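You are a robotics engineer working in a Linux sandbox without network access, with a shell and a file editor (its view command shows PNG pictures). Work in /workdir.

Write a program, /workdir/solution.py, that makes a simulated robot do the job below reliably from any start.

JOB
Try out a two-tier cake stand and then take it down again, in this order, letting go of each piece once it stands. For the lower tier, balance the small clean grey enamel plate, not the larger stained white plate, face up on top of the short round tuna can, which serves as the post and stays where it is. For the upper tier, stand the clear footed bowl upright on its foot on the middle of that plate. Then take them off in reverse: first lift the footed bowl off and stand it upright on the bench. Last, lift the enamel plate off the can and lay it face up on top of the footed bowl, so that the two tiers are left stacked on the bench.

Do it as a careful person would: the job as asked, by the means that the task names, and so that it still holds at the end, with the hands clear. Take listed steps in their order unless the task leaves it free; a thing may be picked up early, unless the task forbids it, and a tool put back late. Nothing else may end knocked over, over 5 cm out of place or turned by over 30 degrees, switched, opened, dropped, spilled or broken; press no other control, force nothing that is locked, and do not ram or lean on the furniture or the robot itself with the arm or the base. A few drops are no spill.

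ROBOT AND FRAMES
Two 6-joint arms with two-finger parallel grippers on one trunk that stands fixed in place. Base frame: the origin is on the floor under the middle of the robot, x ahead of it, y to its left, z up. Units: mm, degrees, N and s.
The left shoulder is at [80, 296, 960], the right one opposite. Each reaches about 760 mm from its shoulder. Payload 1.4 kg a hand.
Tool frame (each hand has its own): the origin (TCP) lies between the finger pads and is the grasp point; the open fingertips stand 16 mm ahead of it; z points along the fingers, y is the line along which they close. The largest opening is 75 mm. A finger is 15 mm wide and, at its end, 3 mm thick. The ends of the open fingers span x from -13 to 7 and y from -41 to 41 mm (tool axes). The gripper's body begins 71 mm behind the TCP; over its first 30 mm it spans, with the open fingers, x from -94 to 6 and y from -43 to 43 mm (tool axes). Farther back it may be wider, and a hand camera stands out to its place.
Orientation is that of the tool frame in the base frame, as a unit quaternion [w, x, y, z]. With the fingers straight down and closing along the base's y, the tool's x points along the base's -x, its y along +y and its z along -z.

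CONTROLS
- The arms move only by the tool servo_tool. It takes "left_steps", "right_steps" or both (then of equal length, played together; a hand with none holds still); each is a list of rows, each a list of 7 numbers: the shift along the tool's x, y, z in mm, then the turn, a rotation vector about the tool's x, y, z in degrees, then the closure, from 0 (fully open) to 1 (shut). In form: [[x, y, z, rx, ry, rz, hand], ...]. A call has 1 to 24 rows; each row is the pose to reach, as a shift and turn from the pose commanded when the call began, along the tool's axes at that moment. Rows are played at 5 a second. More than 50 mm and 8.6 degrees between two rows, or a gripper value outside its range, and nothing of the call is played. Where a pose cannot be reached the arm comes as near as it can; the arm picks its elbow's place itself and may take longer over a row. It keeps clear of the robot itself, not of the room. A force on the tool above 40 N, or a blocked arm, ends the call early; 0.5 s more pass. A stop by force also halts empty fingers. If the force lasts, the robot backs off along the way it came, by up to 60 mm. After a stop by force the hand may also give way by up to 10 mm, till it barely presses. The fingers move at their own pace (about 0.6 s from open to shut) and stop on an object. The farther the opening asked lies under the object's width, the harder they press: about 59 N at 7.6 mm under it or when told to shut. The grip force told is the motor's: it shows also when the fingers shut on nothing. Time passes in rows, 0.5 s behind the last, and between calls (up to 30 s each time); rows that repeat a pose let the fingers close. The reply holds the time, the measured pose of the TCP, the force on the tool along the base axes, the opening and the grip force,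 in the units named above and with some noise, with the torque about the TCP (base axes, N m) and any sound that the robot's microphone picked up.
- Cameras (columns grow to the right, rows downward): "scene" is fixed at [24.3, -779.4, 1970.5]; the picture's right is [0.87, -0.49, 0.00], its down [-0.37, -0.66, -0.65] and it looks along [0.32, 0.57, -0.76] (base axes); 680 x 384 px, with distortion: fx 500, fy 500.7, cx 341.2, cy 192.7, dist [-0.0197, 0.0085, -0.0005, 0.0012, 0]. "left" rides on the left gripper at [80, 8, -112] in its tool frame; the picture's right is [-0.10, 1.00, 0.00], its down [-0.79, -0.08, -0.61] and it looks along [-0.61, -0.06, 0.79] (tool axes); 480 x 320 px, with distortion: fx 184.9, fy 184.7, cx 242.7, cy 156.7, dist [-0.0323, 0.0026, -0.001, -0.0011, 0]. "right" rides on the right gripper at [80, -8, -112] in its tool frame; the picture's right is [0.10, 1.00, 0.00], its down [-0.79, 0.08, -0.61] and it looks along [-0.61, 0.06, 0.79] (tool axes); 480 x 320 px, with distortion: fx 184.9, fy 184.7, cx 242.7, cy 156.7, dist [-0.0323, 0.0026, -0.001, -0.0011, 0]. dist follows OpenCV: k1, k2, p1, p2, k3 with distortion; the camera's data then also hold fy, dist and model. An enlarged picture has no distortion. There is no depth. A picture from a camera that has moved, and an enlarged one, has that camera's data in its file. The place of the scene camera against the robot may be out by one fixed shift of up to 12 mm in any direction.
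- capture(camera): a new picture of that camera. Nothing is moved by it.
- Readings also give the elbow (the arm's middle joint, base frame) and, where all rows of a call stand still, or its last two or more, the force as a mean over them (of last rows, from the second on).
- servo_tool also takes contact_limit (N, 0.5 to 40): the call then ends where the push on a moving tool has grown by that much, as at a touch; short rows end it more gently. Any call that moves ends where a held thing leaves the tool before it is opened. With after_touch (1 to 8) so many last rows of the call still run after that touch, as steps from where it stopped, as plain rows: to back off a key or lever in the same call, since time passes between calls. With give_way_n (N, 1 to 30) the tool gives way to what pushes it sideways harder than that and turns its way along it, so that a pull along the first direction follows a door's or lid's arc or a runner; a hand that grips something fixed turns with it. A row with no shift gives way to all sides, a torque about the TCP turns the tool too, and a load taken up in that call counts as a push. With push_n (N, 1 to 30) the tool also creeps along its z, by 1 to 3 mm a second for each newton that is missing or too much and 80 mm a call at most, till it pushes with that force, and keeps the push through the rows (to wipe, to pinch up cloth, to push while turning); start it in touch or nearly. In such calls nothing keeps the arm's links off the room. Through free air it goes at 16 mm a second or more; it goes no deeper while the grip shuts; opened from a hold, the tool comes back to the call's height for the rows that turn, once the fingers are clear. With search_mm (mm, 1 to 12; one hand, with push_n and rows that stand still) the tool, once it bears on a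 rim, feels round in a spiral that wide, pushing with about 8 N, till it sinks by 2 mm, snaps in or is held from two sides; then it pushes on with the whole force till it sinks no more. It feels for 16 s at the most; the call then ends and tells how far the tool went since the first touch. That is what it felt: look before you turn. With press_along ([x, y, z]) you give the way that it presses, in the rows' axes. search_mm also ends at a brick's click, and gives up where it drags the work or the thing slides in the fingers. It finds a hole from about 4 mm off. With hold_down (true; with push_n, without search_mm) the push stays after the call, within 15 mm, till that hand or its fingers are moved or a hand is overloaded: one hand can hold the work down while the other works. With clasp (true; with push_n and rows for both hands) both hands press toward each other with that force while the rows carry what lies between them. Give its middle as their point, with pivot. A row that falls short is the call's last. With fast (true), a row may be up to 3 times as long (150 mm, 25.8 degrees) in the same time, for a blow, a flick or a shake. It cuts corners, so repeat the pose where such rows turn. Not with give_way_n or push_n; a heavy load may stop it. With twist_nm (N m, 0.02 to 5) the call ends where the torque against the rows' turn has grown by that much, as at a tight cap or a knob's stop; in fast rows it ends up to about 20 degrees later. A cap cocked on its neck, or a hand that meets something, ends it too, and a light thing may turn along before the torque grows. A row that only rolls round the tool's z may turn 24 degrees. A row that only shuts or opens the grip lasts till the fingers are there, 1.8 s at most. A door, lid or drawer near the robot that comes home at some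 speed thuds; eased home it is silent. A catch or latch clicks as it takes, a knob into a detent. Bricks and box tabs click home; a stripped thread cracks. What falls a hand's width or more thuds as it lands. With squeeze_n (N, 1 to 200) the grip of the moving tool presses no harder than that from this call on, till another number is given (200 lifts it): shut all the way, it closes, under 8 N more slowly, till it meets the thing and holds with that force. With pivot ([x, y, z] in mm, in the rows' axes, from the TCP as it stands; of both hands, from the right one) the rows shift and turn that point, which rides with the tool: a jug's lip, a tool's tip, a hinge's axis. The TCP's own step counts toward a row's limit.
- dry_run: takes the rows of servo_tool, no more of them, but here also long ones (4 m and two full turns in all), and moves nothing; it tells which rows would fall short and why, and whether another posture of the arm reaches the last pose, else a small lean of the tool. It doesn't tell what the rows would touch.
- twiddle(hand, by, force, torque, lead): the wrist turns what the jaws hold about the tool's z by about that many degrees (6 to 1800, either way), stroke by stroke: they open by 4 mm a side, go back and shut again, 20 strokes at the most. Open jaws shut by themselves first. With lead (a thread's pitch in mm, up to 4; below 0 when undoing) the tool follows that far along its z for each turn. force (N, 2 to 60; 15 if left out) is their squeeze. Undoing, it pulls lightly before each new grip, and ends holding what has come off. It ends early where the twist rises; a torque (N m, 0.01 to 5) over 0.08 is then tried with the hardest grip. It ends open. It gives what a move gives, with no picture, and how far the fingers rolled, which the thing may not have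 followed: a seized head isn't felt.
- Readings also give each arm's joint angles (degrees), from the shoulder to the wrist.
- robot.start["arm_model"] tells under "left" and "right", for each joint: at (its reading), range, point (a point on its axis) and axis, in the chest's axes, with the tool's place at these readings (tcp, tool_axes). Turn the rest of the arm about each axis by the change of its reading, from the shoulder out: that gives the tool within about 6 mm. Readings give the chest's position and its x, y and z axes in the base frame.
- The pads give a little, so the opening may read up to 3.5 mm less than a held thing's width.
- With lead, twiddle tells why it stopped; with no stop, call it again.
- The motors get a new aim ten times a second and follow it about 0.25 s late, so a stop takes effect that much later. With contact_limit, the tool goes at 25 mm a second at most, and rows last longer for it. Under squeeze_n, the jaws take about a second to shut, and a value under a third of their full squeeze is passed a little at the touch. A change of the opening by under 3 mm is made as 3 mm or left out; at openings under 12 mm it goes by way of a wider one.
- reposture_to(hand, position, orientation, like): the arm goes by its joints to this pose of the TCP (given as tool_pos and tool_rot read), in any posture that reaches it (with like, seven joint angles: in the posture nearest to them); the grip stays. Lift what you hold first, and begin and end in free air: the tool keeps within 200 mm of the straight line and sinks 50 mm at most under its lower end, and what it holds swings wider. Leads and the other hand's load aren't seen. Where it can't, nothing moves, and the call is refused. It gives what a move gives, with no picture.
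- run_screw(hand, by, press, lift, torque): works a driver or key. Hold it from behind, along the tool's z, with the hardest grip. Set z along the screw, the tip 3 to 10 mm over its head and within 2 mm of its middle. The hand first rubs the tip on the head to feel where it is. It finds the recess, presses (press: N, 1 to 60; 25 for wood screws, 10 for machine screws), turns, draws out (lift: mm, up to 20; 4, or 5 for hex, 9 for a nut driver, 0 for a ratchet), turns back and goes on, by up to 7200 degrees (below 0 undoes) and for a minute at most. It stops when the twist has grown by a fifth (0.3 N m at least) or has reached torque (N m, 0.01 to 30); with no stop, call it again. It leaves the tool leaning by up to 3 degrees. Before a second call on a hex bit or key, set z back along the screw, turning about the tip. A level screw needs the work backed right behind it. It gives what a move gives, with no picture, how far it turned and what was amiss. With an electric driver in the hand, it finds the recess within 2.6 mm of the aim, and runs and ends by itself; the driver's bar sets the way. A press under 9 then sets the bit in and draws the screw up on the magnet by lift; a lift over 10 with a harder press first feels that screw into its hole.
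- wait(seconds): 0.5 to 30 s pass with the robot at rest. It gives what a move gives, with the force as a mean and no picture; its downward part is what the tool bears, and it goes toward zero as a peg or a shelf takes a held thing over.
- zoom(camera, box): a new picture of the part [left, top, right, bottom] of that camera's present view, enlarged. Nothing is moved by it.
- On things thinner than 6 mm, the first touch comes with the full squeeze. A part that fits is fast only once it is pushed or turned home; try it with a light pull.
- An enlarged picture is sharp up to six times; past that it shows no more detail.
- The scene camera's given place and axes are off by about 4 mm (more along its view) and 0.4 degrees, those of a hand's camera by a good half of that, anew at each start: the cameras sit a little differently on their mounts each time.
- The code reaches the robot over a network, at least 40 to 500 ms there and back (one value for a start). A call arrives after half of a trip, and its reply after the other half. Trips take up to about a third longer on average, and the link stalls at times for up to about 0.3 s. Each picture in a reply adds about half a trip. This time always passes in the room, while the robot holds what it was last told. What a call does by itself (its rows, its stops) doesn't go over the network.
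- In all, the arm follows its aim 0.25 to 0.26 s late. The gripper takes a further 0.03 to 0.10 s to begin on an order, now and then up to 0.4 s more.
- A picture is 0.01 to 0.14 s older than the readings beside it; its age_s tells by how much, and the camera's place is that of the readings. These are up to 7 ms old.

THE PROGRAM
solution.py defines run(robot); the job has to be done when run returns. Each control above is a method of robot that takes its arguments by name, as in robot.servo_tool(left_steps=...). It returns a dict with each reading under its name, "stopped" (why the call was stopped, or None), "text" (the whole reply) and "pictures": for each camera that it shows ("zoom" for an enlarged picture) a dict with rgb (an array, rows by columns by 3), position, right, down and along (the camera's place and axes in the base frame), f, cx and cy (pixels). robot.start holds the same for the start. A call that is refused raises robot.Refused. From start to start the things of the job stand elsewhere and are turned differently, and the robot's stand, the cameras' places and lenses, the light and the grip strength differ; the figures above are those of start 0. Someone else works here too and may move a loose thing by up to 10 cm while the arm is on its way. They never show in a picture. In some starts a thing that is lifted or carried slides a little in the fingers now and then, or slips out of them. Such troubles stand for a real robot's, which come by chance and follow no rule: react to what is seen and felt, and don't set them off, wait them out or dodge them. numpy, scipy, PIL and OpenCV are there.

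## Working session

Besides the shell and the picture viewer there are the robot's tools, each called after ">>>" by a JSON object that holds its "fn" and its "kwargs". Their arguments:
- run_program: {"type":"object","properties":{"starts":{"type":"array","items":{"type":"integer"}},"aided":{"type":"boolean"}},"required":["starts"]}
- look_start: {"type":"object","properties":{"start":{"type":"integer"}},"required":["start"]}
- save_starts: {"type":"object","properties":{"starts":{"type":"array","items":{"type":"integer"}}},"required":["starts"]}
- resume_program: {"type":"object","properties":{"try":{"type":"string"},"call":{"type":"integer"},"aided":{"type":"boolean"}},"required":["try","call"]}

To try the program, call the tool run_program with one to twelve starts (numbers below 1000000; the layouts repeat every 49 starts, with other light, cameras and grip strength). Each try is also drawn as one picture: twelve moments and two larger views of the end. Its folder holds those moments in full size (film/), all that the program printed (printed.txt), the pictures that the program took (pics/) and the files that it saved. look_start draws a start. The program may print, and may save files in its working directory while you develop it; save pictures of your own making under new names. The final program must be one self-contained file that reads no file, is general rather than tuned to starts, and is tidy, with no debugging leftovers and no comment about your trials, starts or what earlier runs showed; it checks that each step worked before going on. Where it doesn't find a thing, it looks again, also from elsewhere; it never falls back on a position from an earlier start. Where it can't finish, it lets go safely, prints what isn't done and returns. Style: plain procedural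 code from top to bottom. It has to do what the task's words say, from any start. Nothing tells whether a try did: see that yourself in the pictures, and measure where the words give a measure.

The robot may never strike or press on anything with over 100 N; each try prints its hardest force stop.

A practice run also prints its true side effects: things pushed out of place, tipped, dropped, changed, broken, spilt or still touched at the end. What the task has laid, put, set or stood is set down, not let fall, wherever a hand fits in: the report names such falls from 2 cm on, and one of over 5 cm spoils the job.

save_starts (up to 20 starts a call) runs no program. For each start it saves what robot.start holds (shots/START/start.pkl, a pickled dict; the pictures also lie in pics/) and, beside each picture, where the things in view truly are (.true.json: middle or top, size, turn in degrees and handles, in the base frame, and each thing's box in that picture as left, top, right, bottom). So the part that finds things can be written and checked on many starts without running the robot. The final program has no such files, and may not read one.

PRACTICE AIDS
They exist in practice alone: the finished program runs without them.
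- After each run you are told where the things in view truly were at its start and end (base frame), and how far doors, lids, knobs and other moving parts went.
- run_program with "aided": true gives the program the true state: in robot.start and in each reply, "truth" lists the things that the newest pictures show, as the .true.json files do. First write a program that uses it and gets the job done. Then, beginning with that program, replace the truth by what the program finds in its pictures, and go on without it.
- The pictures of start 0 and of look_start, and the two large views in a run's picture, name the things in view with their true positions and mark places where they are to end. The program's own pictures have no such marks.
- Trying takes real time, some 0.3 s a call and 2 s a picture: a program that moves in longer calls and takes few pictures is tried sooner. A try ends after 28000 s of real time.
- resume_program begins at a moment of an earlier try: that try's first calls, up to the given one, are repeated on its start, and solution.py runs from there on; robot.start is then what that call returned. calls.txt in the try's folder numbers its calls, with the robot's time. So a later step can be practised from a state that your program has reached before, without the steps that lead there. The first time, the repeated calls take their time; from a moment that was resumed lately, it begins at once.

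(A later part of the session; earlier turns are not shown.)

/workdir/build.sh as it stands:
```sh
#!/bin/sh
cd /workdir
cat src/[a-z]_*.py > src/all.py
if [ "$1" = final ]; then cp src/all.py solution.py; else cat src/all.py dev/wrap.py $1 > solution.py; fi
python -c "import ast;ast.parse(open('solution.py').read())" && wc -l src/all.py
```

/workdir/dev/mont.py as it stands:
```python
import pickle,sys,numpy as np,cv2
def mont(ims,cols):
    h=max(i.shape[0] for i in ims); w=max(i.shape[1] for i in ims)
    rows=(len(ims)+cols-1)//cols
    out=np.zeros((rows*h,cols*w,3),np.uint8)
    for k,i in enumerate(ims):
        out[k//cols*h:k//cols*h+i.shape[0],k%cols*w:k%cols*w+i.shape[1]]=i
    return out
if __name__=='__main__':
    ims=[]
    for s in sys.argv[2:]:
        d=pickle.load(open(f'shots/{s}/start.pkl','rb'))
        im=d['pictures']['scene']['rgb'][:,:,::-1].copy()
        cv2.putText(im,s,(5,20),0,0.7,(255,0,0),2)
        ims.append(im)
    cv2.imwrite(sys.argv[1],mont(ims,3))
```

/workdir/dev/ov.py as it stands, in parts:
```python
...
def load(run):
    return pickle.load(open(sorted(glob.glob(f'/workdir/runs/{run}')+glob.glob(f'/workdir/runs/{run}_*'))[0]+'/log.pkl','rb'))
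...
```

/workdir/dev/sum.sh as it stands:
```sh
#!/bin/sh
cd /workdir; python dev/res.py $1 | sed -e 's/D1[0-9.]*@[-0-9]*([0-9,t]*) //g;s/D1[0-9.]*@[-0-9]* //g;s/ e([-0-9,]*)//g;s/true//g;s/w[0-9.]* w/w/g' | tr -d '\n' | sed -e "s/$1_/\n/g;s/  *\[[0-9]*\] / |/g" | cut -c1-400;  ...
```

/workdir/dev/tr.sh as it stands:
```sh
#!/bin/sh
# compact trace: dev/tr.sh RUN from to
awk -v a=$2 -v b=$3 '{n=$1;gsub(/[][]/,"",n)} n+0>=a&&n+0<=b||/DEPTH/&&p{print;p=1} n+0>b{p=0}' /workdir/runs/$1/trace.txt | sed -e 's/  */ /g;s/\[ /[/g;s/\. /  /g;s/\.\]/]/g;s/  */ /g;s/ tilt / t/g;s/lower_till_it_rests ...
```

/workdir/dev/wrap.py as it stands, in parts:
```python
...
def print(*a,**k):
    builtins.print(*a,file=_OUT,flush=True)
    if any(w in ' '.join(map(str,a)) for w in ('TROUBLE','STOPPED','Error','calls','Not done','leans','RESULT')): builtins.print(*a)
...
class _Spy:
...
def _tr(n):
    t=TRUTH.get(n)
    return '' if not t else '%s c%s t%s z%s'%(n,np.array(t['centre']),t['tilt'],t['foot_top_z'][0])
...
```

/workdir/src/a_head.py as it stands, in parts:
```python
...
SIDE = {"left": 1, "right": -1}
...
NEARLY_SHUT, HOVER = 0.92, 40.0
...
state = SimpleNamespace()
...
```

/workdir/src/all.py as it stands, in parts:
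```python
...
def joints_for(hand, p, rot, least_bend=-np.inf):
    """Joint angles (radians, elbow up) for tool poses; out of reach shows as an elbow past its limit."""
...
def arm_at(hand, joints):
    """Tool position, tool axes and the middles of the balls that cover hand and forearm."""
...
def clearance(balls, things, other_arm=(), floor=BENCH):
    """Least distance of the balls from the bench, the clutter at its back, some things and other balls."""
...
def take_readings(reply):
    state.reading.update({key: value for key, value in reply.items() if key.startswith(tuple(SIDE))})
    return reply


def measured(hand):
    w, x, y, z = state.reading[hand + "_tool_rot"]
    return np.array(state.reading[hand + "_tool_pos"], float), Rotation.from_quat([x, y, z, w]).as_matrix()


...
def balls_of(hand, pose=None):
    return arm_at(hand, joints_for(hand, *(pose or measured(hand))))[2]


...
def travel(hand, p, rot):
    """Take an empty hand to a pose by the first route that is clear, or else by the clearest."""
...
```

View /workdir/runs/049_start20/film.png

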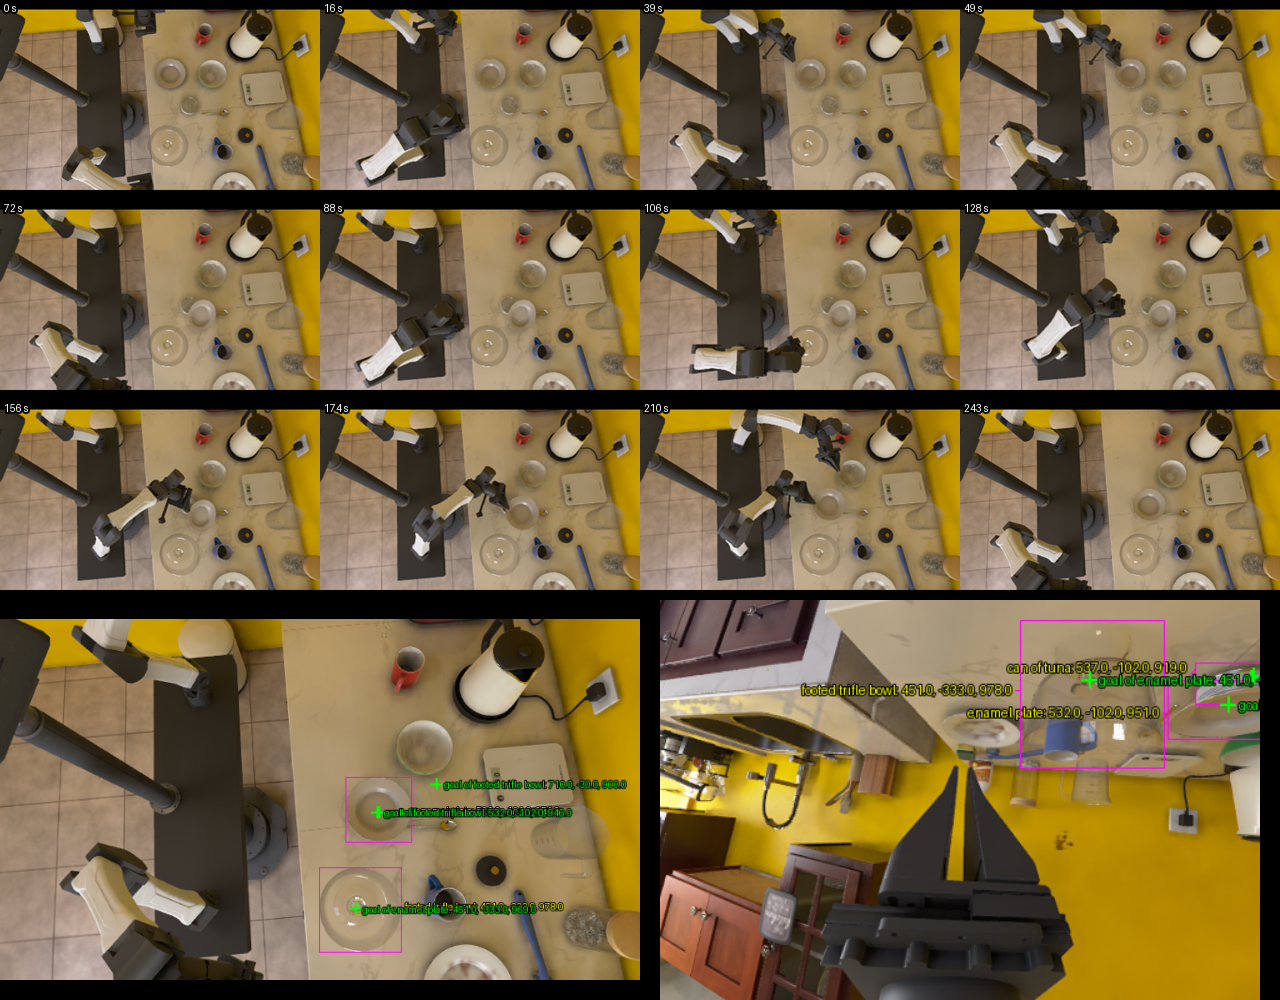

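```bash
cd /workdir && sed -n 60,76p runs/049_start20/calls.txt | cut -c1-200; python - <<'E'
import sys
sys.path.insert(0,'/workdir/dev')
from ov import *
np.set_printoptions(precision=1,suppress=True,linewidth=220)
L=load('049_start20')
for e in L:
    if e['kind']=='pic' and 'bowl' in e['truth']: print(e['n'],e['hand'],e['truth']['bowl']['centre'],end=' | ')
C={e['n']:e for e in L if e['kind']=='call'}
print()
for n in range(60,75):
    r=C[n]['r']; print(n,C[n]['name'],r.get('time'),r.get('right_tool_pos'),r.get('right_elbow'),r.get('right_joint angles'),r.get('left_tool_pos'))
E
```

```text
60 121.0 s zoom
61 122.0 s zoom
62 123.0 s zoom
63 126.1 s servo_tool
64 126.5 s capture
65 128.5 s zoom
66 129.5 s zoom
67 130.5 s zoom
68 131.5 s zoom
69 136.0 s servo_tool
70 139.9 s servo_tool
71 140.3 s zoom
72 147.5 s servo_tool
73 149.3 s servo_tool
74 149.7 s capture
75 151.7 s zoom
76 154.8 s servo_tool
2 left [403.0, -292.0, 978.0] | 3 left [403.0, -292.0, 978.0] | 4 left [403.0, -292.0, 978.0] | 5 left [403.0, -292.0, 978.0] | 6 left [403.0, -292.0, 978.0] | 8 right [403.0, -292.0, 978.0] | 9 right [403.0, -292.0, 978.0] | 13 left [403.0, -292.0, 978.0] | 14 left [403.0, -292.0, 978.0] | 17 left [403.0, -292.0, 978.0] | 33 right [403.0, -292.0, 978.0] | 34 right [403.0, -292.0, 978.0] | 35 right [403.0, -292.0, 978.0] | 36 right [403.0, -292.0, 978.0] | 37 right [403.0, -292.0, 978.0] | 38 right [403.0, -292.0, 978.0] | 39 right [403.0, -292.0, 978.0] | 41 left [403.0, -292.0, 978.0] | 42 left [403.0, -292.0, 978.0] | 43 left [403.0, -292.0, 978.0] | 44 left [403.0, -292.0, 978.0] | 45 left [403.0, -292.0, 978.0] | 47 right [403.0, -292.0, 978.0] | 48 right [403.0, -292.0, 978.0] | 49 right [403.0, -292.0, 978.0] | 50 right [403.0, -292.0, 978.0] | 51 right [403.0, -292.0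, 978.0] | 53 left [403.0, -292.0, 978.0] | 54 left [403.0, -292.0, 978.0] | 55 left [403.0, -292.0, 978.0] | 56 left [403.0, -292.0, 978.0] | 57 left [403.0, -292.0, 978.0] | 59 right [403.0, -292.0, 978.0] | 60 right [403.0, -292.0, 978.0] | 61 right [403.0, -292.0, 978.0] | 62 right [403.0, -292.0, 978.0] | 64 left [403.0, -292.0, 978.0] | 65 left [403.0, -292.0, 978.0] | 66 left [403.0, -292.0, 978.0] | 67 left [403.0, -292.0, 978.0] | 68 left [403.0, -292.0, 978.0] | 71 scene [403.0, -292.0, 978.0] | 74 right [451.0, -333.0, 978.0] | 75 right [451.0, -333.0, 978.0] | 78 right [451.0, -333.0, 978.0] | 93 left [451.0, -333.0, 978.0] | 94 left [451.0, -333.0, 978.0] | 97 left [451.0, -333.0, 978.0] | 100 left [451.0, -333.0, 978.0] | 111 left [451.0, -333.0, 978.0] | 115 left [451.0, -333.0, 978.0] | 
60 zoom None None None None None
61 zoom None None None None None
62 zoom None None None None None
63 servo_tool 126.1 [362.5, -156.2, 1170.6] [104.1, -272.8, 1222.1] [31.6, 6.8, 0.0, 54.7, 86.7, 111.3, 36.1] [362.6, 155.2, 1169.4]
64 capture None None None None None
65 zoom None None None None None
66 zoom None None None None None
67 zoom None None None None None
68 zoom None None None None None
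69 servo_tool 136.0 [362.6, -156.0, 1170.5] [104.1, -272.8, 1222.1] [31.7, 6.8, 0.0, 54.7, 86.7, 111.3, 36.1] [236.4, 430.4, 1167.4]
70 servo_tool 139.9 [235.2, -429.9, 1167.6] [-10.9, -232.1, 1195.9] [-43.7, -26.7, 0.0, 86.7, 76.6, 77.1, -13.4] [236.3, 430.5, 1167.3]
71 zoom None None None None None
72 servo_tool 147.5 [522.0, -137.0, 1084.8] [221.9, -197.8, 1161.1] [32.1, 40.5, 0.0, 34.8, 75.8, 122.3, -29.9] [236.2, 430.5, 1167.1]
73 servo_tool 149.3 [522.1, -136.8, 1082.4] [224.2, -196.9, 1158.9] [32.1, 41.1, 0.0, 34.3, 76.3, 122.3, -29.9] [236.2, 430.5, 1167.1]
74 capture None None None None None
```

```bash
cd /workdir && python - <<'E'
import sys
sys.path.insert(0,'/workdir/dev')
from ov import *
import all as A
np.set_printoptions(precision=1,suppress=True,linewidth=220)
L=load('049_start20')
C={e['n']:e for e in L if e['kind']=='call'}
st=A.state
st.reading=dict(C[70]['r']); st.command=dict(C[72]['cmd']); st.closure={}
st.place={'plate':np.array([587.4,-145.7,923.7]),'can':np.array([539,-95.7,900.]),'bowl':np.array([398,-289.6,900.])}
end=C[73]['cmd']['right']
def send(hand,route):
    print(len(route))
    for p,R in route:
        b=A.balls_of(hand,(p,R))
        g=[A.clearance(b[None]+0*b[None],[('bowl',st.place['bowl'])])[0]]
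        aside=np.linalg.norm((b-st.place['bowl'])[:,:2],axis=1)-89; above=b[:,2]-1057
        gap=np.where((aside>0)&(above>0),np.hypot(aside,above),np.maximum(aside,above))-A.BALL_RADII
        print(p,np.degrees(A.joints_for(hand,p,R)),gap.argmin(),gap.min().round(),b[gap.argmin()])
A.send=send
A.travel('right',*end)
E
ls runs/049_start20/film
```

```text
22
[ 238.1 -430.6 1167.6] [-43.2 -26.2  -3.5  76.3  12.8 -13.5] 0 149.0 [ 240.1 -431.4 1169.7]
[ 243.2 -431.7 1168.2] [-41.9 -25.   -4.4  76.3  12.  -13.8] 0 147.0 [ 245.2 -432.5 1170.3]
[ 251.5 -433.2 1169. ] [-39.8 -23.1  -5.8  76.3  10.8 -14.3] 0 144.0 [ 253.6 -433.9 1171.1]
[ 263.2 -434.5 1169.7] [-37.  -20.7  -7.7  76.3   9.1 -14.9] 0 140.0 [ 265.3 -435.1 1171.8]
[ 278.1 -435.  1170.2] [-33.7 -17.7 -10.   76.3   7.  -15.7] 0 134.0 [ 280.2 -435.5 1172.2]
[ 296.1 -433.9 1170.1] [-29.8 -14.2 -12.7  76.2   4.7 -16.5] 0 126.0 [ 298.4 -434.3 1172. ]
[ 317.1 -430.5 1169.2] [-25.5 -10.3 -15.7  76.2   2.1 -17.5] 0 117.0 [ 319.5 -430.7 1171.1]
[ 340.5 -424.  1167.3] [-20.9  -6.2 -18.8  76.2  -0.7 -18.5] 0 107.0 [ 342.9 -423.9 1169.1]
[ 365.6 -413.7 1164.2] [-15.9  -1.8 -22.2  76.1  -3.7 -19.6] 0 97.0 [ 368.  -413.4 1165.9]
[ 391.4 -399.3 1159.9] [-10.9   2.7 -25.7  76.1  -6.7 -20.7] 0 88.0 [ 393.9 -398.7 1161.5]
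[ 416.9 -380.6 1154.3] [ -5.7   7.4 -29.2  76.1  -9.9 -21.9] 0 81.0 [ 419.4 -379.7 1155.8]
[ 441.1 -357.8 1147.5] [ -0.6  12.  -32.8  76.  -13.  -23. ] 0 74.0 [ 443.5 -356.7 1148.9]
[ 462.8 -331.6 1139.8] [  4.5  16.5 -36.3  76.  -16.1 -24.2] 0 66.0 [ 465.2 -330.3 1141. ]
[ 481.4 -302.9 1131.3] [  9.4  20.9 -39.6  76.  -19.  -25.2] 0 57.0 [ 483.7 -301.3 1132.4]
[ 496.4 -273.  1122.3] [ 14.1  25.1 -42.8  75.9 -21.8 -26.3] 0 50.0 [ 498.6 -271.2 1123.3]
[ 507.6 -243.1 1113.3] [ 18.4  28.9 -45.8  75.9 -24.4 -27.2] 0 48.0 [ 509.7 -241.1 1114.2]
[ 515.3 -214.6 1104.6] [ 22.3  32.4 -48.4  75.9 -26.8 -28.1] 0 54.0 [ 517.3 -212.4 1105.4]
[ 520.  -188.9 1096.6] [ 25.6  35.4 -50.8  75.9 -28.8 -28.8] 0 65.0 [ 521.8 -186.6 1097.3]
[ 522.4 -167.2 1089.8] [ 28.4  37.9 -52.7  75.9 -30.5 -29.5] 0 77.0 [ 524.1 -164.8 1090.4]
[ 523.2 -150.6 1084.5] [ 30.5  39.7 -54.1  75.8 -31.7 -29.9] 7 77.0 [ 407.8 -187.1 1156.6]
[ 523.4 -140.1 1081.1] [ 31.8  40.9 -55.   75.8 -32.5 -30.2] 7 75.0 [ 408.6 -177.7 1153.6]
[ 523.4 -136.4 1079.9] [ 32.2  41.3 -55.3  75.8 -32.8 -30.3] 7 75.0 [ 408.8 -174.4 1152.6]
00_0s.png
01_16s.png
02_39s.png
03_49s.png
04_72s.png
05_88s.png
06_106s.png
07_128s.png
08_156s.png
09_174s.png
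10_210s.png
11_243s.png
```

```bash
cd /workdir && ls -d runs/*start20; for d in runs/0[34]*start20; do echo $d; grep -h "bowl c\[" $d/trace.txt | sed -e 's/.*bowl c/bowl c/' | uniq | head -5; grep TROUBLE $d/trace.txt | head -3; done
```

```text
runs/027_start20
runs/035_start20
runs/038_start20
runs/048_start20
runs/049_start20
runs/035_start20
bowl c[ 403. -292.  978.] t0 z900.0
[30] TROUBLE in plate_on_can/sight : the can is not where it was
[49] TROUBLE in plate_on_can/sight : the can is not where it was
[68] TROUBLE in plate_on_can/sight : the can is not where it was
runs/038_start20
bowl c[ 403. -292.  978.] t0 z900.0
bowl c[ 544. -100. 1031.] t0 z952.0
bowl c[ 451.   89. 1095.] t5 z1006.0
bowl c[461.  98. 980.] t2 z899.0
bowl c[458.  99. 978.] t0 z900.0
runs/048_start20
bowl c[ 403. -292.  978.] t0 z900.0
[92] TROUBLE in plate_on_can/take : the plate is not between the fingers
[122] TROUBLE in plate_on_can/take : the plate is not between the fingers
[153] TROUBLE in plate_on_can/take : the plate is not between the fingers
runs/049_start20
bowl c[ 403. -292.  978.] t0 z900.0
```

```bash
cd /workdir && cat > dev/x4.py <<'E'
def run(robot):
    robot=_Spy(robot)
    state.robot=robot; state.reading={}; state.held=None
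    take_readings(robot.wait(seconds=0.5))
    state.command={h:measured(h) for h in SIDE}; state.closure={h:NEARLY_SHUT for h in SIDE}
    state.place={'plate':np.array([587.4,-145.7,923.7]),'can':np.array([539,-95.7,900.]),'bowl':np.array([398,-289.6,900.])}
    end=arm_at('right',np.radians([32.2,41.3,-55.3,75.8,-32.8,-30.3]))[:2]
    global send
    _send=send
    def send(hand,route):
        for i in range(0,len(route),2):
            _send(hand,route[i:i+2]); robot.capture(camera='scene')
            builtins.print(i,measured(hand)[0],state.reading['right_force'],_tr('bowl'))
    travel('right',*end)
E
./build.sh dev/x4.py
```

```text
1229 src/all.py
```

>>> {"fn": "resume_program", "kwargs": {"try": "049_start20", "call": 71, "aided": true}}

```text
start 20: the program ran to its end; ended at 166 s after 23 calls; force stops 0; side effects: trifle bowl was dragged, not carried; picture: runs/050_start20/film.png
truly, at the start (base frame, mm): enamel plate middle [457.0, 87.0, 913.0], turned 99.0 degrees; can of tuna middle [537.0, -102.0, 919.0], turned 99.0 degrees; footed trifle bowl middle [403.0, -292.0, 978.0], turned 164.0 degrees; tiled bench top [710.0, -30.0, 900.0], turned -90.0 degrees; mug middle [650.0, 270.0, 947.0], turned -120.0 degrees; towel drawer middle [536.0, 295.0, 746.0], slid to 0.0 (shut 0.0, open 380.0); cutlery drawer middle [536.0, -355.0, 746.0], slid to 0.1 (shut 0.0, open 380.0); toaster browning dial middle [682.0, 500.0, 938.0], turned to 100.0 degrees (shut 0.0, open 250.0)
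truly, at the end (base frame, mm): enamel plate middle [591.0, -159.0, 933.0], turned 95.0 degrees; can of tuna middle [537.0, -102.0, 919.0], turned 99.0 degrees; footed trifle bowl middle [451.0, -333.0, 978.0], turned 167.0 degrees; tiled bench top [710.0, -30.0, 900.0], turned -90.0 degrees; teaspoon middle [670.0, -150.0, 907.0], turned -5.0 degrees; cereal bowl middle [670.0, 50.0, 934.0], turned -90.0 degrees; mug middle [660.0, -330.0, 947.0], turned 110.0 degrees; sink stopper middle [810.0, -280.0, 917.0], turned -90.0 degrees; kitchen scale tare button middle [864.0, -95.0, 919.0], slid to -0.0 (shut 0.0, open 2.0); cutlery drawer middle [536.0, -355.0, 746.0], slid to 0.1 (shut 0.0, open 380.0)
truly, parts that move: towel drawer slides from 0 (shut) to 380 (open) mm: 0 at the start, 0 to 0 on the way, 0 at the end; cutlery drawer slides from 0 (shut) to 380 (open) mm: 0.1 at the start, 0.1 to 0.1 on the way, 0.1 at the end; toaster browning dial turns from 0 (shut) to 250 (open) degrees: 100 at the start, 100 to 100 on the way, 100 at the end; kitchen scale tare button slides from 0 (shut) to 2 (open) mm: -0 at the start, -0 to -0 on the way, -0 at the end
0 [ 241.1 -431.3 1165.1] [-1.1, 0.6, -2.5] bowl c[ 403. -292.  978.] t0 z900.0
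2 [ 261.  -432.9 1167.4] [-1.1, -0.2, -2.1] bowl c[ 403. -292.  978.] t0 z900.0
4 [ 295.1 -432.2 1168.9] [-2.0, -0.2, -3.2] bowl c[ 403. -292.  978.] t0 z900.0
6 [ 337.4 -422.7 1165. ] [-2.8, 0.1, -3.8] bowl c[ 403. -292.  978.] t0 z900.0
8 [ 389.  -398.9 1159.2] [-2.5, 0.4, -3.5] bowl c[ 403. -292.  978.] t0 z900.0
10 [ 439.2 -357.2 1148.1] [-3.4, -0.1, -2.5] bowl c[ 403. -292.  978.] t0 z900.0
12 [ 478.9 -303.  1132.7] [-2.9, 0.1, -2.7] bowl c[ 403. -292.  978.] t0 z900.0
14 [ 505.4 -243.  1114.9] [-5.3, -2.7, -4.1] bowl c[ 451. -333.  978.] t0 z900.0
16 [ 520.7 -187.8 1099.4] [-5.3, -3.3, -3.6] bowl c[ 451. -333.  978.] t0 z900.0
18 [ 523.5 -150.9 1088.1] [-5.5, -3.8, -4.3] bowl c[ 451. -333.  978.] t0 z900.0
20 [ 523.5 -136.7 1082.9] [-6.5, -6.0, -5.0] bowl c[ 451. -333.  978.] t0 z900.0
```

```bash
cd /workdir && ./build.sh
```

```text
1229 src/all.py
```

>>> {"fn": "run_program", "kwargs": {"starts": [63,64,65,66,67,68,69,70,71,73], "aided": true}}

```text
start 63: the program ran to its end; ended at 508 s after 326 calls; force stops 0; side effects: none; picture: runs/051_start63/film.png
truly, at the start (base frame, mm): enamel plate middle [483.0, 247.0, 913.0], turned -100.0 degrees; can of tuna middle [452.0, 37.0, 919.0], turned 33.0 degrees; footed trifle bowl middle [476.0, -272.0, 978.0], turned -5.0 degrees; tiled bench top [760.0, 20.0, 900.0], turned -90.0 degrees; towel drawer middle [586.0, 345.0, 746.0], slid to 0.0 (shut 0.0, open 380.0); cutlery drawer middle [586.0, -305.0, 746.0], slid to 0.1 (shut 0.0, open 380.0); mug middle [700.0, 320.0, 947.0], turned -120.0 degrees; mug middle [710.0, -280.0, 947.0], turned 110.0 degrees
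truly, at the end (base frame, mm): enamel plate middle [502.0, -165.0, 1037.0], turned -130.0 degrees; can of tuna middle [453.0, 37.0, 919.0], turned 33.0 degrees; footed trifle bowl middle [504.0, -165.0, 978.0], turned -22.0 degrees; tiled bench top [760.0, 20.0, 900.0], turned -90.0 degrees
truly, parts that move: towel drawer slides from 0 (shut) to 380 (open) mm: 0 at the start, 0 to 0 on the way, 0 at the end; cutlery drawer slides from 0 (shut) to 380 (open) mm: 0.1 at the start, 0.1 to 0.1 on the way, 0.1 at the end; toaster browning dial turns from 0 (shut) to 250 (open) degrees: 100 at the start, 100 to 100 on the way, 100 at the end; kitchen scale tare button slides from 0 (shut) to 2 (open) mm: -0 at the start, -0 to -0 on the way, -0 at the end; kettle lid turns from 0 (shut) to 82 (open) degrees: -0 at the start, -0 to -0 on the way, -0 at the end
   [168] STOPPED stopped in row 12 (right hand): the held thing left the tool; the commanded pose is now the measured one
[168] TROUBLE in plate_on_bowl/carry : the right hand was stopped: stopped in row 12 (right hand): the held thing left the tool; the commanded pose is now the measured one
calls 326 time 507.8 cpu 117

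start 64: the program ran to its end; ended at 547 s after 291 calls; force stops 0; side effects: none; picture: runs/051_start64/film.png
truly, at the start (base frame, mm): enamel plate middle [499.0, 298.0, 913.0], turned 166.0 degrees; can of tuna middle [417.0, -5.0, 919.0], turned 156.0 degrees; footed trifle bowl middle [472.0, -241.0, 978.0], turned 160.0 degrees; tiled bench top [760.0, 120.0, 900.0], turned -90.0 degrees; towel drawer middle [586.0, 445.0, 746.0], slid to 0.0 (shut 0.0, open 380.0); cutlery drawer middle [586.0, -205.0, 746.0], slid to 0.1 (shut 0.0, open 380.0); mug middle [700.0, 420.0, 947.0], turned -120.0 degrees; cereal bowl middle [720.0, 200.0, 934.0], turned -90.0 degrees
truly, at the end (base frame, mm): enamel plate middle [476.0, -239.0, 1037.0], turned 151.0 degrees; can of tuna middle [417.0, -5.0, 919.0], turned 156.0 degrees; footed trifle bowl middle [477.0, -238.0, 978.0], turned 146.0 degrees; tiled bench top [760.0, 120.0, 900.0], turned -90.0 degrees
truly, parts that move: towel drawer slides from 0 (shut) to 380 (open) mm: 0 at the start, 0 to 0 on the way, 0 at the end; cutlery drawer slides from 0 (shut) to 380 (open) mm: 0.1 at the start, 0.1 to 0.1 on the way, 0.1 at the end
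calls 291 time 546.5 cpu 92

start 65: the program ran to its end; ended at 562 s after 359 calls; force stops 0; side effects: none; picture: runs/051_start65/film.png
truly, at the start (base frame, mm): enamel plate middle [459.0, 243.0, 913.0], turned 176.0 degrees; can of tuna middle [515.0, -41.0, 919.0], turned 12.0 degrees; footed trifle bowl middle [460.0, -224.0, 978.0], turned 8.0 degrees; tiled bench top [760.0, 20.0, 900.0], turned -90.0 degrees; towel drawer middle [586.0, 345.0, 746.0], slid to 0.0 (shut 0.0, open 380.0); cutlery drawer middle [586.0, -305.0, 746.0], slid to 0.1 (shut 0.0, open 380.0); mug middle [700.0, 320.0, 947.0], turned -120.0 degrees; mug middle [710.0, -280.0, 947.0], turned 110.0 degrees
truly, at the end (base frame, mm): enamel plate middle [461.0, -234.0, 1038.0], turned 177.0 degrees; can of tuna middle [515.0, -41.0, 919.0], turned 12.0 degrees; footed trifle bowl middle [462.0, -233.0, 978.0], turned -7.0 degrees; tiled bench top [760.0, 20.0, 900.0], turned -90.0 degrees
truly, parts that move: towel drawer slides from 0 (shut) to 380 (open) mm: 0 at the start, 0 to 0 on the way, 0 at the end; cutlery drawer slides from 0 (shut) to 380 (open) mm: 0.1 at the start, 0.1 to 0.1 on the way, 0.1 at the end; toaster browning dial turns from 0 (shut) to 250 (open) degrees: 100 at the start, 100 to 100 on the way, 100 at the end; kitchen scale tare button slides from 0 (shut) to 2 (open) mm: -0 at the start, -0 to -0 on the way, -0 at the end
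[238] TROUBLE in plate_on_bowl/wedge/lower_till_it_rests : the right hand was stopped: it fell short
calls 359 time 562.2 cpu 110

start 66: the program ran to its end; ended at 491 s after 283 calls; force stops 0; side effects: none; picture: runs/051_start66/film.png
truly, at the start (base frame, mm): enamel plate middle [427.0, 177.0, 913.0], turned 176.0 degrees; can of tuna middle [449.0, -23.0, 919.0], turned 81.0 degrees; footed trifle bowl middle [455.0, -247.0, 978.0], turned 1.0 degrees; tiled bench top [710.0, 70.0, 900.0], turned -90.0 degrees; mug middle [650.0, 370.0, 947.0], turned -120.0 degrees; towel drawer middle [536.0, 395.0, 746.0], slid to 0.0 (shut 0.0, open 380.0); cereal bowl middle [670.0, 150.0, 934.0], turned -90.0 degrees
truly, at the end (base frame, mm): enamel plate middle [458.0, -239.0, 1037.0], turned 149.0 degrees; can of tuna middle [449.0, -23.0, 919.0], turned 81.0 degrees; footed trifle bowl middle [459.0, -238.0, 978.0], turned -9.0 degrees; tiled bench top [710.0, 70.0, 900.0], turned -90.0 degrees
truly, parts that move: towel drawer slides from 0 (shut) to 380 (open) mm: 0 at the start, 0 to 0 on the way, 0 at the end; cutlery drawer slides from 0 (shut) to 380 (open) mm: 0.1 at the start, 0.1 to 0.1 on the way, 0.1 at the end; kitchen scale tare button slides from 0 (shut) to 2 (open) mm: -0 at the start, -0 to -0 on the way, -0 at the end
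calls 283 time 490.9 cpu 92

start 67: the program ran to its end; ended at 453 s after 269 calls; force stops 0; side effects: none; picture: runs/051_start67/film.png
truly, at the start (base frame, mm): enamel plate middle [458.0, 203.0, 913.0], turned 61.0 degrees; can of tuna middle [450.0, -1.0, 919.0], turned 22.0 degrees; footed trifle bowl middle [468.0, -321.0, 978.0], turned 33.0 degrees; tiled bench top [760.0, 20.0, 900.0], turned -90.0 degrees; towel drawer middle [586.0, 345.0, 746.0], slid to 0.0 (shut 0.0, open 380.0); mug middle [700.0, 320.0, 947.0], turned -120.0 degrees
truly, at the end (base frame, mm): enamel plate middle [466.0, -240.0, 1037.0], turned 29.0 degrees; can of tuna middle [450.0, -1.0, 919.0], turned 22.0 degrees; footed trifle bowl middle [468.0, -241.0, 978.0], turned 31.0 degrees; tiled bench top [760.0, 20.0, 900.0], turned -90.0 degrees
truly, parts that move: towel drawer slides from 0 (shut) to 380 (open) mm: 0 at the start, 0 to 0 on the way, 0 at the end; cutlery drawer slides from 0 (shut) to 380 (open) mm: 0.1 at the start, 0.1 to 0.1 on the way, 0.1 at the end
calls 269 time 453.0 cpu 90

start 68: the program ran to its end; ended at 530 s after 277 calls; force stops 0; side effects: none; picture: runs/051_start68/film.png
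truly, at the start (base frame, mm): enamel plate middle [484.0, 90.0, 913.0], turned -120.0 degrees; can of tuna middle [465.0, -171.0, 919.0], turned -50.0 degrees; footed trifle bowl middle [470.0, -410.0, 978.0], turned 45.0 degrees; tiled bench top [760.0, -80.0, 900.0], turned -90.0 degrees; towel drawer middle [586.0, 245.0, 746.0], slid to 0.0 (shut 0.0, open 380.0); cutlery drawer middle [586.0, -405.0, 746.0], slid to 0.1 (shut 0.0, open 380.0); mug middle [700.0, 220.0, 947.0], turned -120.0 degrees; mug middle [710.0, -380.0, 947.0], turned 110.0 degrees; teaspoon middle [720.0, -200.0, 907.0], turned -5.0 degrees
truly, at the end (base frame, mm): enamel plate middle [485.0, 66.0, 1038.0], turned -119.0 degrees; can of tuna middle [465.0, -171.0, 919.0], turned -50.0 degrees; footed trifle bowl middle [486.0, 67.0, 978.0], turned 115.0 degrees; tiled bench top [760.0, -80.0, 900.0], turned -90.0 degrees
truly, parts that move: towel drawer slides from 0 (shut) to 380 (open) mm: 0 at the start, 0 to 0 on the way, 0 at the end; cutlery drawer slides from 0 (shut) to 380 (open) mm: 0.1 at the start, 0.1 to 0.1 on the way, 0.1 at the end; toaster browning dial turns from 0 (shut) to 250 (open) degrees: 100 at the start, 100 to 100 on the way, 100 at the end
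calls 277 time 529.9 cpu 89

start 69: the program ran to its end; ended at 425 s after 288 calls; force stops 0; side effects: none; picture: runs/051_start69/film.png
truly, at the start (base frame, mm): enamel plate middle [457.0, 87.0, 913.0], turned 99.0 degrees; can of tuna middle [537.0, -102.0, 919.0], turned 99.0 degrees; footed trifle bowl middle [403.0, -292.0, 978.0], turned 164.0 degrees; tiled bench top [710.0, -30.0, 900.0], turned -90.0 degrees; mug middle [650.0, 270.0, 947.0], turned -120.0 degrees; towel drawer middle [536.0, 295.0, 746.0], slid to 0.0 (shut 0.0, open 380.0); cutlery drawer middle [536.0, -355.0, 746.0], slid to 0.1 (shut 0.0, open 380.0); toaster browning dial middle [682.0, 500.0, 938.0], turned to 100.0 degrees (shut 0.0, open 250.0)
truly, at the end (base frame, mm): enamel plate middle [456.0, 93.0, 1037.0], turned 118.0 degrees; can of tuna middle [537.0, -102.0, 919.0], turned 99.0 degrees; footed trifle bowl middle [456.0, 95.0, 978.0], turned 157.0 degrees; tiled bench top [710.0, -30.0, 900.0], turned -90.0 degrees
truly, parts that move: towel drawer slides from 0 (shut) to 380 (open) mm: 0 at the start, 0 to 0 on the way, 0 at the end; cutlery drawer slides from 0 (shut) to 380 (open) mm: 0.1 at the start, 0.1 to 0.1 on the way, 0.1 at the end; toaster browning dial turns from 0 (shut) to 250 (open) degrees: 100 at the start, 100 to 100 on the way, 100 at the end; kitchen scale tare button slides from 0 (shut) to 2 (open) mm: -0 at the start, -0 to -0 on the way, -0 at the end; kettle lid turns from 0 (shut) to 82 (open) degrees: -0 at the start, -0 to -0 on the way, -0 at the end
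calls 288 time 425.1 cpu 91

start 70: the program ran to its end; ended at 461 s after 306 calls; force stops 0; side effects: none; picture: runs/051_start70/film.png
truly, at the start (base frame, mm): enamel plate middle [451.0, 178.0, 913.0], turned -89.0 degrees; can of tuna middle [509.0, -7.0, 919.0], turned -165.0 degrees; footed trifle bowl middle [496.0, -351.0, 978.0], turned 112.0 degrees; tiled bench top [760.0, 20.0, 900.0], turned -90.0 degrees; towel drawer middle [586.0, 345.0, 746.0], slid to 0.0 (shut 0.0, open 380.0); cutlery drawer middle [586.0, -305.0, 746.0], slid to 0.1 (shut 0.0, open 380.0); mug middle [700.0, 320.0, 947.0], turned -120.0 degrees; mug middle [710.0, -280.0, 947.0], turned 110.0 degrees
truly, at the end (base frame, mm): enamel plate middle [532.0, -191.0, 1038.0], turned -115.0 degrees; can of tuna middle [509.0, -7.0, 919.0], turned -165.0 degrees; footed trifle bowl middle [533.0, -191.0, 978.0], turned 98.0 degrees; tiled bench top [760.0, 20.0, 900.0], turned -90.0 degrees
truly, parts that move: towel drawer slides from 0 (shut) to 380 (open) mm: 0 at the start, 0 to 0 on the way, 0 at the end; cutlery drawer slides from 0 (shut) to 380 (open) mm: 0.1 at the start, 0.1 to 0.1 on the way, 0.1 at the end; kettle lid turns from 0 (shut) to 82 (open) degrees: -0 at the start, -0 to -0 on the way, -0 at the end; kitchen scale tare button slides from 0 (shut) to 2 (open) mm: -0 at the start, -0 to -0 on the way, -0 at the end
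calls 306 time 461.0 cpu 97

start 71: the program ran to its end; ended at 483 s after 284 calls; force stops 0; side effects: none; picture: runs/051_start71/film.png
truly, at the start (base frame, mm): enamel plate middle [473.0, 271.0, 913.0], turned 144.0 degrees; can of tuna middle [511.0, 6.0, 919.0], turned 177.0 degrees; footed trifle bowl middle [476.0, -259.0, 978.0], turned 27.0 degrees; tiled bench top [760.0, 20.0, 900.0], turned -90.0 degrees; towel drawer middle [586.0, 345.0, 746.0], slid to 0.0 (shut 0.0, open 380.0); cutlery drawer middle [586.0, -305.0, 746.0], slid to 0.1 (shut 0.0, open 380.0); mug middle [700.0, 320.0, 947.0], turned -120.0 degrees; mug middle [710.0, -280.0, 947.0], turned 110.0 degrees
truly, at the end (base frame, mm): enamel plate middle [486.0, -207.0, 1037.0], turned 134.0 degrees; can of tuna middle [511.0, 6.0, 919.0], turned 177.0 degrees; footed trifle bowl middle [487.0, -208.0, 978.0], turned 22.0 degrees; tiled bench top [760.0, 20.0, 900.0], turned -90.0 degrees
truly, parts that move: towel drawer slides from 0 (shut) to 380 (open) mm: 0 at the start, 0 to 0 on the way, 0 at the end; cutlery drawer slides from 0 (shut) to 380 (open) mm: 0.1 at the start, 0.1 to 0.1 on the way, 0.1 at the end; toaster browning dial turns from 0 (shut) to 250 (open) degrees: 100 at the start, 100 to 100 on the way, 100 at the end; kitchen scale tare button slides from 0 (shut) to 2 (open) mm: -0 at the start, -0 to -0 on the way, -0 at the end
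calls 284 time 482.6 cpu 96

start 73: the program ran to its end; ended at 512 s after 309 calls; force stops 0; side effects: none; picture: runs/051_start73/film.png
truly, at the start (base frame, mm): enamel plate middle [475.0, 280.0, 913.0], turned 175.0 degrees; can of tuna middle [446.0, 11.0, 919.0], turned -41.0 degrees; footed trifle bowl middle [465.0, -207.0, 978.0], turned 156.0 degrees; tiled bench top [760.0, 20.0, 900.0], turned -90.0 degrees; towel drawer middle [586.0, 345.0, 746.0], slid to 0.0 (shut 0.0, open 380.0); cutlery drawer middle [586.0, -305.0, 746.0], slid to 0.1 (shut 0.0, open 380.0); mug middle [700.0, 320.0, 947.0], turned -120.0 degrees; mug middle [710.0, -280.0, 947.0], turned 110.0 degrees
truly, at the end (base frame, mm): enamel plate middle [514.0, -298.0, 1036.0], turned 129.0 degrees; can of tuna middle [446.0, 11.0, 919.0], turned -41.0 degrees; footed trifle bowl middle [515.0, -299.0, 978.0], turned 146.0 degrees; tiled bench top [760.0, 20.0, 900.0], turned -90.0 degrees
truly, parts that move: towel drawer slides from 0 (shut) to 380 (open) mm: 0 at the start, 0 to 0 on the way, 0 at the end; cutlery drawer slides from 0 (shut) to 380 (open) mm: 0.1 at the start, 0.1 to 0.1 on the way, 0.1 at the end; toaster browning dial turns from 0 (shut) to 250 (open) degrees: 100 at the start, 100 to 100 on the way, 100 at the end; kettle lid turns from 0 (shut) to 82 (open) degrees: -0 at the start, -0 to -0 on the way, -0 at the end; kitchen scale tare button slides from 0 (shut) to 2 (open) mm: -0 at the start, -0 to -0 on the way, -0 at the end
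[184] TROUBLE in plate_on_bowl/sight : the bowl is not where it was
calls 309 time 512.1 cpu 105
```

```bash
cd /workdir && dev/sum.sh 051; dev/tr.sh 051_start65 215 275; dev/tr.sh 051_start63 160 215
```

```text
start63 |plate l-1/22 w3.2 (2,2,38)t0 |bowl r-1/30 w3.5 (0,1,15)t1 (0,2,15)t1 |bowl r-1/30 w6.2 bench t3 |plate r-1/22 w4.0 ![168]carry |plate r1/22 w3.2 (-3,0,125)t4
start64 |plate r1/22 w3.4 (0,-4,38)t0 |bowl r-1/40 w6.0 (-3,1,15)t3 (-2,2,15)t3 |bowl r-1/40 w4.7 bench t3 |plate r1/22 w3.4 (-2,-1,125)t4
start65 |plate l-1/22 w4.0 (2,-2,38)t0 |bowl r-1/30 w6.9 (1,1,15)t1 (2,2,15)t1 |bowl r-1/30 w6.9 bench t2 |plate r-1/22 w3.6 ![238]lower_till_it_rests w3.6 (-2,-1,126)t3
start66 |plate l-1/22 w3.4 (-2,2,38)t0 |bowl r-1/40 w6.3 (1,-1,15)t2 (1,2,15)t2 |bowl r-1/40 w5.7 bench t2 |plate r-1/22 w3.6 (-2,-1,125)t4
start67 |plate l-1/22 w3.8 (1,-0,38)t0 |bowl r-1/40 w3.8 (1,-1,15)t3 (1,1,15)t3 |bowl r-1/40 w4.5 bench t2 |plate r1/22 w3.8 (-3,2,125)t5
start68 |plate l-1/22 w3.4 (1,-0,38)t0 |bowl r1/50 w3.4 (0,0,15)t1 (1,1,15)t1 |bowl r1/30 w5.9 bench t1 |plate r1/22 w3.4 (-1,-1,126)t3
start69 |plate l-1/22 w3.6 (4,3,38)t0 |bowl r-1/30 w8.4 (-0,0,15)t1 (2,1,15)t1 |bowl r-1/30 w7.1 bench t1 |plate r1/22 w4.0 (-0,-3,125)t4
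start70 |plate r-1/22 w4.2 (-1,-1,38)t0 |bowl r-1/30 w4.8 (2,0,15)t1 (1,-0,15)t1 |bowl r-1/30 w5.8 bench t6 |plate r-1/22 w3.2 (-2,0,126)t3
start71 |plate l-1/22 w3.5 (2,1,38)t0 |bowl r-1/30 w8.8 (0,2,15)t3 (1,3,15)t3 |bowl r-1/30 w8.0 bench t4 |plate r-1/22 w3.8 (-2,1,125)t4
start73 |plate l-1/22 w3.9 (3,-1,38)t0 |bowl r-1/40 w3.9 (3,-0,15)t3 (2,0,15)t3 |bowl r-1/40 w3.9 bench t2 |plate r-1/22 w3.9 ![184]sight w3.9 (-2,2,124)t5

[215] watch [-14.3 -4.5 136.6] t19.7 p.80 b.56 | TRUE [-4 -2 139] t20 err [-10 -2 -3] bowlyaw -4
[218] watch [-6.9 1.6 159.2] t17.6 p.79 b.57 | TRUE [0 1 161] t18 err [-7 1 -2] bowlyaw -8
[221] watch [-4.3 -3.2 152.9] t15.5 p.77 b.63 | TRUE [2 2 157] t15 err [-6 -5 -4] bowlyaw -8
[224] watch [-5.4 -2.1 154.6] t16.3 p.76 b.63 | TRUE [1 2 158] t16 err [-7 -4 -3] bowlyaw -8
[227] watch [-7.4 -0.8 156.8] t17.4 p.78 b.57 | TRUE [0 3 161] t17 err [-8 -4 -4] bowlyaw -8
[230] watch [-7.7 0.5 157.9] t17.2 p.77 b.57 | TRUE [0 4 162] t18 err [-8 -3 -4] bowlyaw -8
[233] watch [-6.9 4.3 160.1] t18.4 p.80 b.63 | TRUE [-1 3 161] t18 err [-6 1 -1] bowlyaw -8
[238] TROUBLE in plate_on_bowl/wedge/lower : the right hand was stopped: it fell short
[245] locate bowl [463.4 -229.2 900 ] h904 0.54 b.54 | bowl c[456 -235 978] t0 z900.0
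[246] take w 3.6
[251] carry w 3.6 bearing 10
[252] plan_watch left bearing -90 slope 29 dist 360
[256] sight left bowl [463.8 -228.1 900 ] lean 1.3 h 903| 0.57 | bowl c[456 -235 978] t0 z900.0
[257] watch [2 0.7 193.3] t2.5 p.80 b.57 | TRUE [1 3 196] t3 err [1 -2 -2] bowlyaw -7
[260] watch [-8.3 -2.9 174.2] t18.1 p.72 b.58 | TRUE [-8 -0 178] t18 err [-0 -3 -4] bowlyaw -7
[262] watch [-8.9 1 145 ] t18.7 p.75 b.57 | TRUE [-9 0 147] t19 err [0 1 -2] bowlyaw -7
[264] watch [-9.7 -3.3 143.7] t17.8 p.74 b.57 | TRUE [-9 -2 146] t18 err [-1 -2 -2] bowlyaw -7
[274] lower z 1070.4 cmd 1067.2
[275] watch [-5.5 -4.3 120.5] t16.1 p.75 b.56 | TRUE [-9 -2 123] t16 err [3 -3 -2] bowlyaw -6
DEPTH 144.56773752690006 10.0
[162] look_again 0.78 lean 3.2 h 938
[167] take w 4.0
 [168] STOPPED stopped in row 12 (right hand): the held thing left the tool; the commanded pose is now the measured one
[168] TROUBLE in plate_on_bowl/carry : the right hand was stopped: stopped in row 12 (right hand): the held thing left the tool; t
[176] locate bowl [495.1 -159.6 900 ] h899 0.56 b.56 | bowl c[496 -167 978] t0 z900.0
[214] search_leaning_plate 0.8 [507.6 81.4 923.3] axis [41.3 21.7 88.4] t28 p.79 p.80 plate 0.75 plate 0.80 plate 0.80 plate 0.23 
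[214] locate plate [507.6 81.4 923.3] h1196 0.80 p.23 | plate c[521 83 932] t27 z868.0
[214] plan_move plate right side 1 slope 22 bearing 20.0 merit 1.25
```

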